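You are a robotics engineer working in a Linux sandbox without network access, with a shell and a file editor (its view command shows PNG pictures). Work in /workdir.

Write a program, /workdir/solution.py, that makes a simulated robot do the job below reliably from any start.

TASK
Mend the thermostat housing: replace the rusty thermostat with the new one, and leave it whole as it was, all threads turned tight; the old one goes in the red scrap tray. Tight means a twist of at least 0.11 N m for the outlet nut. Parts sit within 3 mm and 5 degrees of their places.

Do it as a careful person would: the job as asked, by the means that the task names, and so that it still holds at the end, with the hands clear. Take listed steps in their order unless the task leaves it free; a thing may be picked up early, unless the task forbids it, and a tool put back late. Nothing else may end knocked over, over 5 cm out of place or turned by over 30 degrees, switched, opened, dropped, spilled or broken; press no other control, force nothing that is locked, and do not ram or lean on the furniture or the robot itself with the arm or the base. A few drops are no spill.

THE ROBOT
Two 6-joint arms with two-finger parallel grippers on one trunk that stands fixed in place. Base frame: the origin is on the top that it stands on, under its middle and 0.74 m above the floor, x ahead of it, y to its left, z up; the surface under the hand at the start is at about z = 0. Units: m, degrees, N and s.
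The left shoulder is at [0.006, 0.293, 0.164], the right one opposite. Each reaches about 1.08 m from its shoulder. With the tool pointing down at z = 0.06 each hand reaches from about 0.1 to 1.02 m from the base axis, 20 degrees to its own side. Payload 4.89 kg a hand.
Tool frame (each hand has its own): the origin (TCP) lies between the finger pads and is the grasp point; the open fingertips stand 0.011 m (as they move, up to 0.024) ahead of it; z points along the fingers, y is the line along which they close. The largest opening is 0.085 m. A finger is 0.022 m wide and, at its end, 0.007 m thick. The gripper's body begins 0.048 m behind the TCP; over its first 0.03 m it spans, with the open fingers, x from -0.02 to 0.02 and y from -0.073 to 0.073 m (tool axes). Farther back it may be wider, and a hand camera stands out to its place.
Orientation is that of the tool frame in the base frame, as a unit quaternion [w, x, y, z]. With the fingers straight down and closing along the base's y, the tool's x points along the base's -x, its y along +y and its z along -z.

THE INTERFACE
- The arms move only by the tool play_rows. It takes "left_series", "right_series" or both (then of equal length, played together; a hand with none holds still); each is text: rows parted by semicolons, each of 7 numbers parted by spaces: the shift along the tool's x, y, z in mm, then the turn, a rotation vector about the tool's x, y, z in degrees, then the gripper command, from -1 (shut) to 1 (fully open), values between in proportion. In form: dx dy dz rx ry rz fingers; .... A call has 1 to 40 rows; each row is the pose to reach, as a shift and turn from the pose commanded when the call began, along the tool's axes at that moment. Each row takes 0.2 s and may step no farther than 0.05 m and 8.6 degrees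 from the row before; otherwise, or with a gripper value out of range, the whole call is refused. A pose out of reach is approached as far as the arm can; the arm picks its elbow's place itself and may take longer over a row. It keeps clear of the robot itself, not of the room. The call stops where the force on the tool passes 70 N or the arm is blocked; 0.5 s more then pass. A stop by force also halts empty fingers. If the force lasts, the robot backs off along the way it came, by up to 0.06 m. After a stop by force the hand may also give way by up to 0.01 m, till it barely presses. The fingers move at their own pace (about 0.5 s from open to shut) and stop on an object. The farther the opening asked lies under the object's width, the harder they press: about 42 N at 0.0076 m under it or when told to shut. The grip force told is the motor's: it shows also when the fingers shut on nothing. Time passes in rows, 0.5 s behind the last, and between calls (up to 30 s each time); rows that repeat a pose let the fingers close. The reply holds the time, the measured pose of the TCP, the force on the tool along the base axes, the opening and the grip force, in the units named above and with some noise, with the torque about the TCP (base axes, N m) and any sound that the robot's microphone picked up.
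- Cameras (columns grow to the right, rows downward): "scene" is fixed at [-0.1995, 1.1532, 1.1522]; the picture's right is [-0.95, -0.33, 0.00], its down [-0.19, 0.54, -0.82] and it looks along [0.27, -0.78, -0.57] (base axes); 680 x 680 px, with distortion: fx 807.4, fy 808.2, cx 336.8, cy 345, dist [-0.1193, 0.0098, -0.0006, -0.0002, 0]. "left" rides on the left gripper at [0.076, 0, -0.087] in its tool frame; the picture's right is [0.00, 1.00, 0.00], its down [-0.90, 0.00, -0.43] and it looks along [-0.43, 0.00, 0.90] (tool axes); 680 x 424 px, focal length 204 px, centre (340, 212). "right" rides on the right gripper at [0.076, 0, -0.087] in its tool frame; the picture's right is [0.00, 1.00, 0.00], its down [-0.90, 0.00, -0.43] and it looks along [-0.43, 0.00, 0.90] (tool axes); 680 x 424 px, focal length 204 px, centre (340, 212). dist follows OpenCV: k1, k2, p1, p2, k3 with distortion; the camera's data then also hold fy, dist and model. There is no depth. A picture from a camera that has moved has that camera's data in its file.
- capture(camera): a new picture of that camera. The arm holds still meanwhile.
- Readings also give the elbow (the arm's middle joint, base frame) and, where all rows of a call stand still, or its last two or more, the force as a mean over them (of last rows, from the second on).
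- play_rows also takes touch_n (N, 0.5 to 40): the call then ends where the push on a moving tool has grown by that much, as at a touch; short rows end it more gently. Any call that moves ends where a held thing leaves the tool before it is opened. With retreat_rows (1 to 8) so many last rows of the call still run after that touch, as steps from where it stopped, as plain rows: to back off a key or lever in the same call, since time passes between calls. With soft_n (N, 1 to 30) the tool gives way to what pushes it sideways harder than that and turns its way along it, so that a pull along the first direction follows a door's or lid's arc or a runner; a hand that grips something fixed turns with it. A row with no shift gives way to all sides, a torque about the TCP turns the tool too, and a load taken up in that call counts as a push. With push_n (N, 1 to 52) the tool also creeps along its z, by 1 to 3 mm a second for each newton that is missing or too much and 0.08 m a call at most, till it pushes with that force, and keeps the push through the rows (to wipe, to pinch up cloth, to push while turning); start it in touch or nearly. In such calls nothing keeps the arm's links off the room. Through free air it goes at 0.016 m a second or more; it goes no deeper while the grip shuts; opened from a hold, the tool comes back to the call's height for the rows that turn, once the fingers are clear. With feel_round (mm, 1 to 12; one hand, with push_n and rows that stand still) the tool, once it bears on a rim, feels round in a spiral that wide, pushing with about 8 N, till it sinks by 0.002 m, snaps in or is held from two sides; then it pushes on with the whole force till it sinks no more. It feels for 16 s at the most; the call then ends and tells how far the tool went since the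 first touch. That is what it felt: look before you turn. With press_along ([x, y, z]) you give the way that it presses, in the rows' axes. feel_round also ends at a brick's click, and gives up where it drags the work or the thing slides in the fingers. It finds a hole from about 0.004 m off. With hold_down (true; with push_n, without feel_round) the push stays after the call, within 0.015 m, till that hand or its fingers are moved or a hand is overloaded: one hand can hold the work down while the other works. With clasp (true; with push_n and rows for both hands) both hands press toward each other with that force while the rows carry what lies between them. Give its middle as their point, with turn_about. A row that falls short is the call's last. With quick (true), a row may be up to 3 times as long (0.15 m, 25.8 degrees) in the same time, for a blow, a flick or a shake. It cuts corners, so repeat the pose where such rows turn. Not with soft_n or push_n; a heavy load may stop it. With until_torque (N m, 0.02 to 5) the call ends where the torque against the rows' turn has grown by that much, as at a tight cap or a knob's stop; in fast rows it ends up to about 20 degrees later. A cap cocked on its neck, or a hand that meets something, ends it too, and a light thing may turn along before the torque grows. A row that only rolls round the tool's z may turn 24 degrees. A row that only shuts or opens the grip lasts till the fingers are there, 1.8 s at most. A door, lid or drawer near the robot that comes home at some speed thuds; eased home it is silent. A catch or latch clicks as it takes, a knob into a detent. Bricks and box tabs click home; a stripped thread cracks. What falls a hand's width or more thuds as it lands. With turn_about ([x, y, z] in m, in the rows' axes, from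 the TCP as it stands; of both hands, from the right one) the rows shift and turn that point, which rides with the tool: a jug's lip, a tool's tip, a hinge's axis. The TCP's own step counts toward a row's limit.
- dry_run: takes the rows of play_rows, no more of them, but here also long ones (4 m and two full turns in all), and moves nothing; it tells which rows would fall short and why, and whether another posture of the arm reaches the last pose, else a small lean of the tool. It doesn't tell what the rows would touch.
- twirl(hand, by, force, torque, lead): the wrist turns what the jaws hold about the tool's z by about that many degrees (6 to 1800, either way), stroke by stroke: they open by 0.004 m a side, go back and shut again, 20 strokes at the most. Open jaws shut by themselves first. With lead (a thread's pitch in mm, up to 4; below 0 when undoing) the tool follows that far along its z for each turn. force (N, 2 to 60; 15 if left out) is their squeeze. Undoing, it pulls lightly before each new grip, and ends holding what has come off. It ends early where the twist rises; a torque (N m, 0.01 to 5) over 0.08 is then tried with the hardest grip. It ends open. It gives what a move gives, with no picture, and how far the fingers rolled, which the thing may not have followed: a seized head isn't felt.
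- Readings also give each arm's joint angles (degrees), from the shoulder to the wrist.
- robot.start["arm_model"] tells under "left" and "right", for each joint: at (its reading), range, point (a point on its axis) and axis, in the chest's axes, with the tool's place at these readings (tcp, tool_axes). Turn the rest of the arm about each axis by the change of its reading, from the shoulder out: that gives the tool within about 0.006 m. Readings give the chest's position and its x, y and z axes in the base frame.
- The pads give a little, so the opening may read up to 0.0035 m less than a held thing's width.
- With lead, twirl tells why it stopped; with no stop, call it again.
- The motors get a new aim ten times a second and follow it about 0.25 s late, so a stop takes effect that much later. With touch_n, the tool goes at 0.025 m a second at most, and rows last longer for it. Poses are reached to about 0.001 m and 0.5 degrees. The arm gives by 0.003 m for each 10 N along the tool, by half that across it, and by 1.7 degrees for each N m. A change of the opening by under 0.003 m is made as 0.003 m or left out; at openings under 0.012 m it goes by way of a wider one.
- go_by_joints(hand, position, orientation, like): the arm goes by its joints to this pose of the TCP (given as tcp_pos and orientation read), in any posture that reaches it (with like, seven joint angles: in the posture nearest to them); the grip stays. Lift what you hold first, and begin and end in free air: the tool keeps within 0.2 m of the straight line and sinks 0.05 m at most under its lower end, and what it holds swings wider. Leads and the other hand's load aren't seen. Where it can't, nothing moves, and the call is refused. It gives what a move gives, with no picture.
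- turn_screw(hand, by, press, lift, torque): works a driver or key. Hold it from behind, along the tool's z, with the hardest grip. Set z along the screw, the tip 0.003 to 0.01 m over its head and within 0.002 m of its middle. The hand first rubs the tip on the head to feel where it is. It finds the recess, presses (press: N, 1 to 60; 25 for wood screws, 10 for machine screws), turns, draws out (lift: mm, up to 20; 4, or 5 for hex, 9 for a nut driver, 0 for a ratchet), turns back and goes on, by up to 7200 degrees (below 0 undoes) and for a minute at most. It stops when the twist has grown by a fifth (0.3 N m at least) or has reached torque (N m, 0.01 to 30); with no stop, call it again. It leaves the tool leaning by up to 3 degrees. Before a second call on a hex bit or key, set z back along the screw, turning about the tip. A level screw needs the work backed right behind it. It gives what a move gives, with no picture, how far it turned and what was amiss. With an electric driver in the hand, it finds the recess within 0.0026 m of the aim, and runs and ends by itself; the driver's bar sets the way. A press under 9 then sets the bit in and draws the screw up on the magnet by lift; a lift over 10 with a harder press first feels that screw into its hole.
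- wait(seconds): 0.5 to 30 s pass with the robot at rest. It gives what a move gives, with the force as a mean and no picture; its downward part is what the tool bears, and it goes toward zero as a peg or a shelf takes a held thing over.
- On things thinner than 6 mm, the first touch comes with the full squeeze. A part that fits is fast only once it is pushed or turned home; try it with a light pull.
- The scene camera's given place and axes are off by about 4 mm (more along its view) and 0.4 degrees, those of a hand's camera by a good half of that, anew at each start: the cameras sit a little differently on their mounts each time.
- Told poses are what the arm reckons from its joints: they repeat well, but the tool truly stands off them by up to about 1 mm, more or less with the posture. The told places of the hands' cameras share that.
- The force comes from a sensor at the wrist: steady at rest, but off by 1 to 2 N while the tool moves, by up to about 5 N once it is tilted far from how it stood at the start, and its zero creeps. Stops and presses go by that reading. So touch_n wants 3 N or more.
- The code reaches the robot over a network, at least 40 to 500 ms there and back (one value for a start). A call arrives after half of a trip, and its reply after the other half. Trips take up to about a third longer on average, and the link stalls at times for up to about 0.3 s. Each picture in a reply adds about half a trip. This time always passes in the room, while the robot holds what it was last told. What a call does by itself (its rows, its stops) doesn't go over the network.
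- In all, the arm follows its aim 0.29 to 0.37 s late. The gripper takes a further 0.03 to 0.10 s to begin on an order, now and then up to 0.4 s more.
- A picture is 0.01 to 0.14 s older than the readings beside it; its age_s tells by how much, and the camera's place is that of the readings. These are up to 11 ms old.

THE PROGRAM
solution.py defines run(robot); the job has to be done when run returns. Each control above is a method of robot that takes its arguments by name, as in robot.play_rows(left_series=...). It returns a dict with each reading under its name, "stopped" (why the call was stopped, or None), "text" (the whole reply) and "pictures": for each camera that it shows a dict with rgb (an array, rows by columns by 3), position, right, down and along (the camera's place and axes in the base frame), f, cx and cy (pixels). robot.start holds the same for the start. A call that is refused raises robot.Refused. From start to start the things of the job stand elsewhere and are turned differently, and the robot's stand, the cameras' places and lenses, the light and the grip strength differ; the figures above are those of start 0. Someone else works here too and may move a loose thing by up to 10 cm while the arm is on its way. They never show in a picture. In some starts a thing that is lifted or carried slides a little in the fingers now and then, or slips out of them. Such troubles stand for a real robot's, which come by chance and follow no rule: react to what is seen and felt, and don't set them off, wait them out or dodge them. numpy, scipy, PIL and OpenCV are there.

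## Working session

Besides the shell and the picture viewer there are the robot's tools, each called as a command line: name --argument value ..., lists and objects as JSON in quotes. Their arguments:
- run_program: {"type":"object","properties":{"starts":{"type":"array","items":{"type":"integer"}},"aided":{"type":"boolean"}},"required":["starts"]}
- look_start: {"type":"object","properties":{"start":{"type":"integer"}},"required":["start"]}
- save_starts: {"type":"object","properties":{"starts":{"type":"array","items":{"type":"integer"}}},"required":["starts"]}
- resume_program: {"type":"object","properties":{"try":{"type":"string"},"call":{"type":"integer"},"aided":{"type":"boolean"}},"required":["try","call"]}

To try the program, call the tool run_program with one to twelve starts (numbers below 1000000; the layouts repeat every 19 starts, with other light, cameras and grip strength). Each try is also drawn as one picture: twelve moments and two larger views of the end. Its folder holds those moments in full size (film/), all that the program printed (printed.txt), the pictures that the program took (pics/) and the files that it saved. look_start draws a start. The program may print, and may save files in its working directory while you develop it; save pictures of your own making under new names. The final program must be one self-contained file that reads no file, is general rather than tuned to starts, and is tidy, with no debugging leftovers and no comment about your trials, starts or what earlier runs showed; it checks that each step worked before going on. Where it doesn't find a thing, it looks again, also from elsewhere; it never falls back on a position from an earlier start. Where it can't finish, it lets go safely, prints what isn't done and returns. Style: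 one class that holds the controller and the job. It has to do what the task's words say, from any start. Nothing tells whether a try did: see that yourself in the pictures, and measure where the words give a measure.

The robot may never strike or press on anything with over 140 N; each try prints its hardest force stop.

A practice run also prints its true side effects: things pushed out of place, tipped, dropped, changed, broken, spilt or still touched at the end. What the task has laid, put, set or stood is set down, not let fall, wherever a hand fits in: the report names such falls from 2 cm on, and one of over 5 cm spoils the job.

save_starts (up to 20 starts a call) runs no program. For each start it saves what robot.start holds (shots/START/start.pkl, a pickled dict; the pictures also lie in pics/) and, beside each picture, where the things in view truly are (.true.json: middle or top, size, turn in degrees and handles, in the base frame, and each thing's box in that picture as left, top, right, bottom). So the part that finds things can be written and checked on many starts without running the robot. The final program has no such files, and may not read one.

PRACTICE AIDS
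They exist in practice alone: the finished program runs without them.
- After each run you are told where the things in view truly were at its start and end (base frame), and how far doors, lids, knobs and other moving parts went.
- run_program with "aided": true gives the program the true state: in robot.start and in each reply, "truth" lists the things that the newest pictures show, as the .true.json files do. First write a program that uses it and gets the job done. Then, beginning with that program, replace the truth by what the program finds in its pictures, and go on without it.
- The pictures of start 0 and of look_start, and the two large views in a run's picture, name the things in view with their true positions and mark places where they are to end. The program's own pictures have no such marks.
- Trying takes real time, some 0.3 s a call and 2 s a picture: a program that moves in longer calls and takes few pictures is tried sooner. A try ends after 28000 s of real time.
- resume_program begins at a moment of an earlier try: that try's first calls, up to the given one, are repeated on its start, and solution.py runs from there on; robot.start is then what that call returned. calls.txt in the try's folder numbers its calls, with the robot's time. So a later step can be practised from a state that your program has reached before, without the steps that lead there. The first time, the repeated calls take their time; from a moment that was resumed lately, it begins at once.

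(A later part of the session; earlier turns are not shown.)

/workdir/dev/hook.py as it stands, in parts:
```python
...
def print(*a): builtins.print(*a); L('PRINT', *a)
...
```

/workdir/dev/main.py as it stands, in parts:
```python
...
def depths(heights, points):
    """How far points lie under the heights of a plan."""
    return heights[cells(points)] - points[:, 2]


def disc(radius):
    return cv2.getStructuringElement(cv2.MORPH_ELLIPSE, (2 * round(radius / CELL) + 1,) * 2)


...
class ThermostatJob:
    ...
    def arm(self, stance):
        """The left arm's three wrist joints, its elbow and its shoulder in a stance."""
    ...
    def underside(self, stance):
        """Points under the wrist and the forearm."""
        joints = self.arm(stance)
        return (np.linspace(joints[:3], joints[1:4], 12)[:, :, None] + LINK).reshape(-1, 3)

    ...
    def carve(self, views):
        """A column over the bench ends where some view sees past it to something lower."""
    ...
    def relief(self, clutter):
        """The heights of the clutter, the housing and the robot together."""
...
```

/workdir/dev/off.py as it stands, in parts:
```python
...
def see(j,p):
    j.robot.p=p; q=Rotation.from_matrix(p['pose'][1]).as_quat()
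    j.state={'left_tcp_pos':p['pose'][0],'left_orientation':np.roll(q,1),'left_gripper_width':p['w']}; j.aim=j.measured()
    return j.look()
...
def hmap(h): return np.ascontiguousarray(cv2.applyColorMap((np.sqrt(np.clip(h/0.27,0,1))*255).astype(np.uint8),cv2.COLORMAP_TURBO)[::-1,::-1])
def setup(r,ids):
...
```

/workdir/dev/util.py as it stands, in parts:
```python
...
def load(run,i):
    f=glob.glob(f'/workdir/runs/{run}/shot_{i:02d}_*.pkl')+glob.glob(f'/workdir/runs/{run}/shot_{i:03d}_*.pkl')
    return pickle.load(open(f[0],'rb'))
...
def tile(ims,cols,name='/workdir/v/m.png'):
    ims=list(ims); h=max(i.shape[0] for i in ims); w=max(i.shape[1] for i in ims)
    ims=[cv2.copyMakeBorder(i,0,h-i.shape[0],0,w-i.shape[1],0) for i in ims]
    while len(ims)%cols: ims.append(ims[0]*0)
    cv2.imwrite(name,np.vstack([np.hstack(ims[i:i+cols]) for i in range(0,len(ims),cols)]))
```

View /workdir/v/m.png

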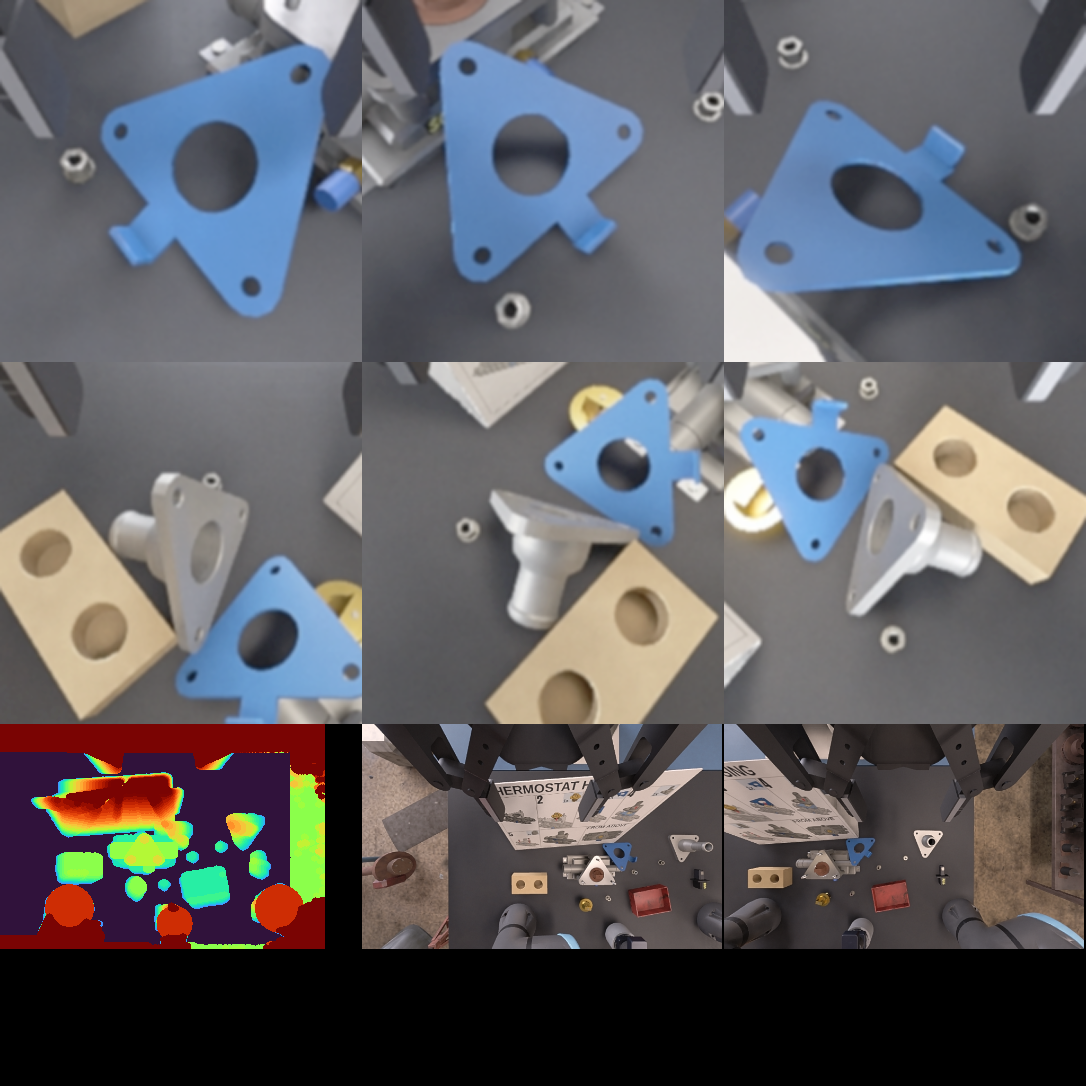

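```bash
cd /workdir/dev; n=$(grep -n "> locate outlet" ../runs/027_start56/log.txt | sed -n 4p | cut -d: -f1); sed -n "$n,$((n+22))p" ../runs/027_start56/log.txt | grep -v "^ *\. " | sed -E 's/ +/ /g' | cut -c1-150 | head -12; cat > a.py <<'EOF'
from off import *
r='027_start56'; j=setup(r,[38,39,40,41]); s=np.array([0.4577,-0.1148,0.042,-32.1,-29.3])
print(j.arm(s)); U=j.underside(s)
cv=[see(j,load(r,i)) for i in (42,43,44)]
for name,c in (('survey',j.clutter),('close',j.carve(j.views+cv))):
    for m in (0,0.008,0.016,0.024):
        d=depths(cv2.dilate(j.relief(c),disc(m)),U); print(name,m,d.max().round(3),U[d.argmax()])
print([t for t in load(r,39)['truth'] if t['name']=='leaflet'])
tile([cv2.resize(hmap(c),None,fx=2,fy=2,interpolation=0) for c in (j.clutter,j.carve(j.views+cv))],2)
EOF
python a.py
```

```text
 > locate outlet t 1440.1
 > inspect outlet [ 0.332 0.68 -0. ] t 1440.1
 > survey t 1440.1
 > fly [ 0.45 0.32 0.35 0. -25.5 ] 0.0850 t 1440.1
 shot 123 leaflet [0.481, 0.23, 0.133] -84.0 0
 > fly [ 0.69 0.12 0.38 -90. 0. ] 0.0850 t 1450.7
 shot 124 leaflet [0.826, 0.2, 0.133] 90.0 0
 > fly [ 0.59 0.06 0.36 0. -25.5 ] 0.0850 t 1456.1
 shot 125 leaflet [0.481, 0.23, 0.133] -84.0 0
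 > fly [ 0.43 -0.18 0.35 0. -25.5 ] 0.0850 t 1461.5
 shot 126 outlet nut [0.308, -0.186, 0.006] -135.0 0
 suggest outlet (view,view,view) = [[0.328 0.696 0. ] [0.572 0.424 0. ] [0.572 0.232 0. ] [0.536 0.02 0. ]]
[[ 0.558  -0.1777  0.253 ]
 [ 0.4913 -0.1212  0.3016]
 [ 0.578  -0.019   0.3016]
 [ 0.3008  0.216   0.4486]
 [ 0.06    0.42    0.164 ]]
survey 0 -0.003 [0.5376 0.041  0.2733]
survey 0.008 0.01 [0.5428 0.0197 0.26  ]
survey 0.016 0.01 [0.5428 0.0197 0.26  ]
survey 0.024 0.01 [0.5628 0.0197 0.26  ]
close 0 -0.045 [0.4972 0.0664 0.3001]
close 0.008 -0.017 [0.5124 0.0624 0.2867]
close 0.016 -0.017 [0.5124 0.0624 0.2867]
close 0.024 -0.017 [0.5124 0.0624 0.2867]
[{'name': 'leaflet', 'centre': [0.478, 0.229, 0.133], 'size': [0.42, 0.193, 0.265], 'yaw': -86.0, 'tilt': 0, 'foot_top_z': [0.0, 0.265]}, {'name': 'leaflet', 'centre': [0.826, 0.2, 0.133], 'size': [0.42, 0.193, 0.265], 'yaw': 90.0, 'tilt': 0, 'foot_top_z': [0.0, 0.265]}]
```

```bash
cd /workdir/dev && ls && wc -l main.py && sed -n 1,420p main.py
```

```text
a.py
b.py
base.py
data.py
e.py
e1.py
e2.py
e3.py
e4.py
e4r.py
e5.py
e6.py
ed.py
h_drop.py
h_over.py
h_park.py
hist.py
hook.py
lg.sh
main.py
main_v1.py
main_v2.py
main_v3.py
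main_v4.py
mont.py
off.py
t1.py
t10.py
t11.py
t12.py
t2.py
t3.py
t4.py
t5.py
t6.py
t7.py
t8.py
t9.py
util.py
vis.py
1236 main.py
"""Mend the thermostat housing: swap the rusty thermostat for the new one.

The left hand does the work and its camera does the looking. Parts are modelled as a few convex
solids whose edges are fitted to the pictures. Poses are 4 x 4 matrices in the base frame; a
part's origin is the middle of its foot. A stance is the tool's (x, y, z, yaw, lean): with yaw
and lean 0 the fingers point down and close along y. Units: m, degrees, N.
"""
from itertools import product
from types import SimpleNamespace

import cv2
import numpy as np
from numpy.linalg import inv, norm
from scipy import ndimage
from scipy.optimize import least_squares
from scipy.spatial import ConvexHull
from scipy.spatial.transform import Rotation

UP = np.array([0.0, 0.0, 1.0])
RISE = np.array([0.0, 0.0, 1.0, 0.0, 0.0])
OPEN, SHUT = 0.085, 0.0
YAW_RANGE = (-205, 135)
SHOULDER_HEIGHT, UPPER_ARM, FOREARM, STRETCH = 0.164, 0.425, 0.392, 0.807

# The housing, in its own frame: the origin lies on the bench under the thermostat's seat.
STUDS = np.array([[-0.024, 0.053, 0.0], [0.056, 0.0, 0.0], [-0.024, -0.053, 0.0]])
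THERMOSTAT_SEAT, GASKET_SEAT, NUT_SEAT = 0.037, 0.068, 0.080
LEAD, THREAD = 0.00125 / 360, 2160
TIGHT_ENOUGH, TIGHT = 0.13, 0.24

# Colours against the grey bench, as (least hue, greatest hue, least saturation).
RED, RUST, BRASS, BLUE = (-15, 15, 0.18), (15, 29, 0.3), (34, 58, 0.42), (205, 235, 0.16)

# The plan of the bench in front of the robot.
CELL = 0.004
PLAN = np.mgrid[-0.1:0.8:CELL, -0.6:0.7:CELL, 0:1][..., 0].transpose(1, 2, 0)
MIDDLE = PLAN[norm(PLAN - (0.3, 0.05, 0), axis=2) < 0.3]

# The stances from which the bench is surveyed, and their shifts for a second and third look.
LOOKOUTS = np.array([[0.45, 0.32, 0.35, 0, -25.5], [0.69, 0.12, 0.38, -90, 0],
                     [0.59, 0.06, 0.36, 0, -25.5], [0.43, -0.18, 0.35, 0, -25.5]])
SHIFTS = (-0.15, -0.07), (0.05, 0.09)


def frame(position=(0, 0, 0), yaw=0.0, tilt=0.0, roll=0.0):
    pose = np.eye(4)
    pose[:3, :3] = Rotation.from_euler("ZYZ", [yaw, tilt, roll], degrees=True).as_matrix()
    pose[:3, 3] = position
    return pose


def placed(pose, points):
    return np.asarray(points) @ pose[:3, :3].T + pose[:3, 3]


def yaw_of(pose):
    return (np.degrees(np.arctan2(-pose[0, 1], pose[1, 1])) + 215) % 360 - 215


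def tilt_of(pose):
    return np.degrees(np.arccos(np.clip(pose[2, 2], -1, 1)))


def tool(stance):
    return frame(stance[:3], stance[3], 180 - stance[4])


def stance_of(pose):
    return np.r_[pose[:3, 3], yaw_of(pose), np.degrees(np.arctan2(-pose[2, 0], -pose[2, 2]))]


def between(stances, count):
    """So many stances on each leg of the way through the given ones."""
    return np.vstack([np.linspace(a, b, count + 1)[1:] for a, b in zip(stances, stances[1:])])


def fingertip(opening):
    """How far the fingertips stand ahead of the TCP."""
    return 0.0242 - 0.0132 * (opening / OPEN) ** 3


def block(xs, ys, zs):
    return np.array(list(product(xs, ys, zs)), float)


def turned(*profile, sides=24, about=((0, 0, 0),)):
    """The corners of a round or many-sided shape, from its (radius, height) pairs."""
    angles = np.arange(sides) * 2 * np.pi / sides
    corners = [[r * np.cos(a), r * np.sin(a), z] for r, z in profile for a in angles]
    return np.vstack([np.add(corners, middle) for middle in about])


def shape(solids, lines=(), spacing=0.003):
    """Convex solids and closed lines; an edge sample is a point, a way and two face normals."""
    def samples(a, b, one, other):
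        count = max(1, round(norm(b - a) / spacing))
        return [[a + (b - a) * (i + 0.5) / count, (b - a) / norm(b - a), one, other]
                for i in range(count)]

    edges, planes = [], []
    for corners in solids:
        hull = ConvexHull(corners)
        normals = hull.equations[:, :3]
        planes.append(np.unique(hull.equations.round(6), axis=0))
        for (face, k), other in np.ndenumerate(hull.neighbors):
            if face < other and normals[face] @ normals[other] < 0.9999:
                ends = corners[np.delete(hull.simplices[face], k)]
                edges += samples(*ends, normals[face], normals[other])
    for line in lines:
        for a, b in zip(line, np.roll(line, 1, axis=0)):
            edges += samples(a, b, UP, -UP)
    corners = np.vstack(solids)
    return dict(solids=solids, planes=planes, edges=np.array(edges), corners=corners,
                height=corners[:, 2].max(), radius=norm(corners[:, :2], axis=1).max())


def make_part(name, colour, form, **handling):
    """A part's handling: grasp is the fingertips' place on it, waist the height where it is
    broadest, and rests are the (tilt, roll) that it can fall over to. From the tilt fallen on, it
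    is taken by one of its sections, a (radius, height) for top up and one for top down.
    """
    usual = dict(symmetry=360, waist=None, rests=(), fallen=30, least_score=0.42, pose=None,
                 seat=None, hold=None, fell=False, failed=[])
    return SimpleNamespace(name=name, colour=colour, **form, **{**usual, **handling})


def make_nut(name):
    form = shape([turned((0.0085, 0), (0.0085, 0.002)),
                  turned((0.0075, 0.002), (0.0075, 0.012), sides=6)],
                 [turned((0.0042, 0.012)), turned((0.0042, 0))], spacing=0.0014)
    return make_part(name, None, form, symmetry=60, grasp=(0, 0, 0.0038), width=0.013,
                     opening=0.023, grasp_yaws=range(0, 360, 60), undone=0.0,
                     rests=((180, 0), (96, 0), (100, 30)), sections=[(0.0085, 0.001)] * 2)


def make_thermostat(name, colour):
    bridge = np.vstack([block((-half, half), (-0.006, 0.006), [z])
                        for half, z in ((0.0155, 0.0365), (0.0128, 0.0505))])
    form = shape([turned((0.012, 0), (0.012, 0.03)), turned((0.0256, 0.0305), (0.0256, 0.0317)),
                  turned((0.0175, 0.0317), (0.016, 0.0365)), bridge], spacing=0.002)
    return make_part(name, colour, form, symmetry=180, grasp=(0, 0, 0.0388), width=0.012,
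                     opening=0.026, grasp_yaws=(0, 180), waist=0.031,
                     rests=tuple(product((66, 126), (0, 45, 90, 135))),
                     sections=[(0.0256, 0.0305), (0.015, 0.014)])


def make_outlet():
    form = shape([turned((0.0134, 0.003), (0.0134, 0.012), about=STUDS),
                  turned((0.027, 0.012), (0.027, 0.027), (0.016, 0.045)),
                  turned((0.0162, 0.045), (0.0162, 0.079))], [turned((0.0131, 0.079))])
    return make_part("outlet", None, form, grasp=(0, 0, 0.043), width=0.0335, opening=0.06,
                     grasp_yaws=(0, -45, 45), waist=0.0, fallen=7, sections=[(0.0167, 0.06)] * 2)


def make_gasket():
    form = shape([turned((0.0134, 0), (0.0134, 0.003), about=STUDS),
                  block((-0.0555, -0.037), (-0.011, 0.011), (0, 0.003)),
                  block((-0.0585, -0.0555), (-0.011, 0.011), (0, 0.017))])
    tab = block(np.linspace(-0.055, -0.043, 5), np.linspace(-0.008, 0.008, 5), [0.003])
    return make_part("gasket", BLUE, form, grasp=(-0.057, 0, 0.006), width=0.003, opening=0.016,
                     grasp_yaws=(-90, 90), waist=0.0, tab=tab, fallen=181, loose=False)


def make_tray():
    box = block((-0.07, 0.07), (-0.05, 0.05), (0, 0.028))
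    form = shape([box], [box[[1, 3, 7, 5]]], spacing=0.005)
    return make_part("scrap tray", RED, form, symmetry=180, least_score=0.55)


def housing_solids():
    return [block((-0.04, 0.06), (-0.11, 0.11), (0, 0.025)),
            block((-0.008, 0.032), (-0.122, 0.122), (0, 0.056)),
            block((-0.062, 0), (-0.03, -0.01), (0, 0.05)),
            turned((0.0134, 0), (0.0134, GASKET_SEAT), about=STUDS),
            *(turned((0.005, 0), (0.005, 0.09), about=[stud]) for stud in STUDS)]


def finger_solids(opening):
    """The palm, the pads and the finger links in the tool frame, as clouds of points."""
    tip, half = fingertip(opening), opening / 2
    pad = block((-0.011, 0.011), (half, half + 0.014), (tip, tip - 0.044))
    knuckle = block((-0.018, 0, 0.018), (half, half + 0.017, half + 0.034), [tip - 0.044])
    root = block((-0.018, 0, 0.018), (0.01, 0.04, 0.066 + opening / 10), [-0.068])
    link = np.vstack(np.linspace(knuckle, root, 4))
    palm = block((-0.02, 0, 0.02), (-0.04, -0.02, 0, 0.02, 0.04), (-0.048, -0.1))
    return [palm, pad, link, pad * [1, -1, 1], link * [1, -1, 1]]


# The camera and the gripper's body in the tool frame, and the lower side of a link of the arm.
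HAND = np.vstack([block(np.linspace(-0.055, 0.1, 9), (-0.018, 0.018), (-0.083, -0.11)),
                  turned((0.04, -0.105), (0.04, -0.14), (0.045, -0.18), sides=12)])
LINK = turned((0.02, -0.055), (0.05, -0.025), sides=6)


def cells(points):
    index = np.rint((np.asarray(points)[..., :2] - PLAN[0, 0, :2]) / CELL).astype(int)
    return tuple(np.moveaxis(np.clip(index, 0, np.array(PLAN.shape[:2]) - 1), -1, 0))


def depths(heights, points):
    """How far points lie under the heights of a plan."""
    return heights[cells(points)] - points[:, 2]


def disc(radius):
    return cv2.getStructuringElement(cv2.MORPH_ELLIPSE, (2 * round(radius / CELL) + 1,) * 2)


def distances(point):
    """How far each cell of the plan lies from a point."""
    return norm(PLAN[..., :2] - np.asarray(point)[:2], axis=-1)


def peaks(values, least):
    return (values == ndimage.maximum_filter(values, 7)) & (values > least)


def without(part, clutter):
    """The clutter less a part on the bench; a trace of it remains, as do broader things."""
    gaps = distances(placed(part.pose, UP * part.height / 2)) - 1.2 * part.radius
    broad = cv2.morphologyEx(clutter, cv2.MORPH_OPEN, disc(1.2 * part.radius + 0.014))
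    return np.float32(np.select([gaps < 0, gaps < 0.016], [0.001, broad], clutter))


def paint(image, pixels, value):
    hull = cv2.convexHull(np.rint(np.clip(pixels, -4000, 4000)).astype(np.int32))
    cv2.fillConvexPoly(image, hull, float(value))


def sample(image, pixels):
    """The image's values at any array of (column, row) places; 0 outside it."""
    count = pixels.size // 2
    table = np.resize(pixels.astype(np.float32), (count // 500 + 1, 500, 2))
    values = cv2.remap(image, table, None, cv2.INTER_LINEAR).reshape(-1, *image.shape[2:])
    return values[:count].reshape(*pixels.shape[:-1], *image.shape[2:])


def altered(record, **changes):
    return SimpleNamespace(**{**vars(record), **changes})


def nudge(amounts):
    """The pose for a shift and a rotation vector in radians."""
    pose = frame(amounts[:3])
    pose[:3, :3] = Rotation.from_rotvec(amounts[3:]).as_matrix()
    return pose


class ThermostatJob:
    """The controller and the job. A step that goes wrong raises RuntimeError and is redone."""

    def __init__(self, robot):
        self.robot, self.state = robot, robot.start
        self.hand = self.aim = self.opening = None
        self.bases = [np.array(robot.start["arm_model"][side]["point"][0][:2])
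                      for side in ("left", "right")]
        self.mount, self.bench_colour = np.eye(4), None
        self.views, self.first_views, self.close_views = [], [], []
        self.clutter, self.heights = None, np.full(PLAN.shape[:2], 0.27)
        self.housing = self.load = None
        self.release_lean = 0.0
        self.nuts = [make_nut(f"{side} nut") for side in ("left", "far", "right")]
        self.old = make_thermostat("rusty thermostat", RUST)
        self.new = make_thermostat("new thermostat", BRASS)
        self.outlet, self.gasket, self.tray = make_outlet(), make_gasket(), make_tray()

    # ---- Moving ----

    def use(self, hand):
        self.hand = hand
        self.aim, self.opening = self.measured(), self.reading("gripper_width")

    def reading(self, name):
        return self.state[f"{self.hand}_{name}"]

    def measured(self):
        pose = frame(self.reading("tcp_pos"))
        pose[:3, :3] = Rotation.from_quat(np.roll(self.reading("orientation"), -1)).as_matrix()
        return pose

    @property
    def stance(self):
        return stance_of(self.aim)

    def series(self, path):
        rows, last = [], np.zeros(3)
        for stance, opening in path:
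            step = inv(self.aim) @ tool(stance)
            turn = Rotation.from_matrix(step[:3, :3]).as_rotvec(degrees=True)
            last = turn * (1 - 360 / norm(turn)) if norm(turn - last) > 180 else turn
            numbers = *step[:3, 3] * 1000, *last, min(1, 2 * opening / OPEN - 1)
            rows.append(" ".join(f"{number:.3f}" for number in numbers))
        return {f"{self.hand}_series": "; ".join(rows)}

    def play(self, path, **options):
        """Play (stance, opening) rows; True if they ended at the touch or torque asked for."""
        self.state = self.robot.play_rows(**self.series(path), **options)
        stopped, measured = self.state["stopped"] or "", self.measured()
        self.aim, self.opening = tool(path[-1][0]), path[-1][1]
        if "measured one" in stopped or "feel_round" in options:
            self.aim = measured
        elif stopped or "push_n" in options:
            self.aim[2, 3] = measured[2, 3]
        if self.load and self.reading("gripper_width") < 0.4 * self.load.width:
            lost, self.load = self.load, None
            lost.pose, lost.fell = frame((measured @ lost.hold)[:3, 3] * [1, 1, 0]), True
            raise RuntimeError(f"the {lost.name} slipped out of the fingers")
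        if stopped and "asked" not in stopped and "feel_round" not in options:
            raise RuntimeError(stopped)
        if norm(measured[:3, 3] - self.aim[:3, 3]) > 0.012:
            self.aim = measured
            raise RuntimeError("the arm fell short of its aim")
        return bool(stopped)

    def go(self, stance, opening=None):
        """A straight, eased move through free air."""
        opening = self.opening if opening is None else opening
        limits = np.array([0.024 if self.load else 0.045, 8.0])
        way = stance - self.stance
        count = int(np.ceil(1.5 * max(*[norm(way[:3]), norm(way[3:])] / limits, 0.1)))
        legs = -(-count // 28)
        for end in np.linspace(self.stance, stance, legs + 1)[1:]:
            start, s = self.stance, np.r_[np.linspace(0, 1, -(-count // legs) + 1)[1:], 1]
            self.play([(start + (end - start) * k, opening) for k in s * s * (3 - 2 * s)])
        error = inv(self.aim) @ self.measured()
        error = np.r_[error[:3, 3], Rotation.from_matrix(error[:3, :3]).as_rotvec()]
        self.aim = self.aim @ nudge(error * (1.0 if norm(error[:3]) > 0.0012 else 0.4))

    def settle(self, stance):
        """Go to a stance, and again while the hand is still a little off it."""
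        for _ in range(3):
            error = stance_of(self.measured()) - stance
            if norm(error[:3]) > 0.0008 or norm(error[3:]) > 1:
                self.go(stance)

    def routes(self, stance, opening):
        """Ways to a stance over whatever stands there: straight, and upright by the middle."""
        here, widths = self.stance, np.unique(np.linspace(self.opening, opening, 4))
        detour = [[*here[:4], 0], [0.4, 0.05, 0, here[3], 0], [0.4, 0.05, 0, stance[3], 0],
                  [*stance[:4], 0]]
        for via in ([], detour[1:3], detour):
            corners = np.array([here, *via, stance])
            for leg in (corners[i:i + 2] for i in range(len(corners) - 1)):
                height = max(self.lowest(*case) for case in product(np.linspace(*leg, 50), widths))
                leg[:, 2] = np.maximum(leg[:, 2], height)
            yield [*corners, stance]

    def in_reach(self, route):
        """Whether the arm can follow a route without stretching its elbow quite straight."""
        stances = between([self.stance, *route], 40 // len(route))
        series = self.series((stance, self.opening) for stance in stances)
        return (all(norm(np.subtract(*self.arm(stance)[[2, 4]])) < STRETCH for stance in stances)
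                and "every row is in reach" in self.robot.dry_run(**series)["text"])

    def reachable(self, stance, opening):
        return (YAW_RANGE[0] <= stance[3] <= YAW_RANGE[1]
                and any(map(self.in_reach, self.routes(stance, opening))))

    def fly(self, stance, opening):
        """Go to a stance by the first way that the arm can follow, else as near as it gets."""
        for route in self.routes(stance, opening):
            if self.in_reach(route):
                break
        if route[0][2] > self.stance[2] + 0.002:
            self.go(route[0])
        for corner in route[1:-1]:
            self.go(corner, opening)
        if route[-2][2] > stance[2]:
            self.go(stance)

    def creep(self, height, force=4):
        """Go straight up or down to a height, slowly; True if a touch came first."""
        start = self.stance
        count = int(np.clip(np.ceil(abs(height - start[2]) / 0.0025), 1, 40))
        path = np.linspace(start, start + RISE * (height - start[2]), count + 1)[1:]
        return self.play([(stance, self.opening) for stance in path], touch_n=force)

    def press(self, force, **options):
        self.play([(self.stance, self.opening)] * 2, push_n=force, **options)

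    def grip(self, opening):
        self.play([(self.stance, opening)] * 2)
        return self.reading("gripper_width")

    def resistance(self, shift):
        """The force with which the thing in the fingers holds against a small shift."""
        start = self.stance
        self.play([(start + np.r_[shift, 0, 0], SHUT)] * 3)
        pulled = np.array(self.reading("ft_force"))
        self.play([(start, SHUT)] * 3)
        return (self.reading("ft_force") - pulled) @ shift / norm(shift)

    def twist(self, stance):
        """Step to a stance; gives the torque about the vertical against a clockwise turn."""
        self.play([(stance, self.opening)] * 4)
        return self.reading("moment")[2]

    def arm(self, stance):
        """The left arm's three wrist joints, its elbow and its shoulder in a stance."""
        pose, shoulder = tool(stance), np.r_[self.bases[0], SHOULDER_HEIGHT]
        wrist = placed(pose, -0.242 * UP)
        x, y, _ = wrist - shoulder
        heading = np.arctan2(y, x) + np.arcsin(min(1, 0.134 / np.hypot(x, y)))
        left = np.array([-np.sin(heading), np.cos(heading), 0])
        back = np.cross(left, pose[:3, 2])
        bend = wrist + 0.1 * back / norm(back)
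        span = bend + 0.134 * left - shoulder
        along = (UPPER_ARM ** 2 - FOREARM ** 2 + span @ span) / (2 * norm(span))
        across = np.sqrt(max(0, UPPER_ARM ** 2 - along ** 2))
        elbow = shoulder + (along * span + across * np.cross(span, left)) / norm(span)
        return np.array([wrist, bend, shoulder + span, elbow, shoulder])

    def underside(self, stance):
        """Points under the wrist and the forearm."""
        joints = self.arm(stance)
        return (np.linspace(joints[:3], joints[1:4], 12)[:, :, None] + LINK).reshape(-1, 3)

    def body(self, stance, opening):
        """Points on the hand, its camera, its load and the arm."""
        hand = [*finger_solids(opening), HAND]
```

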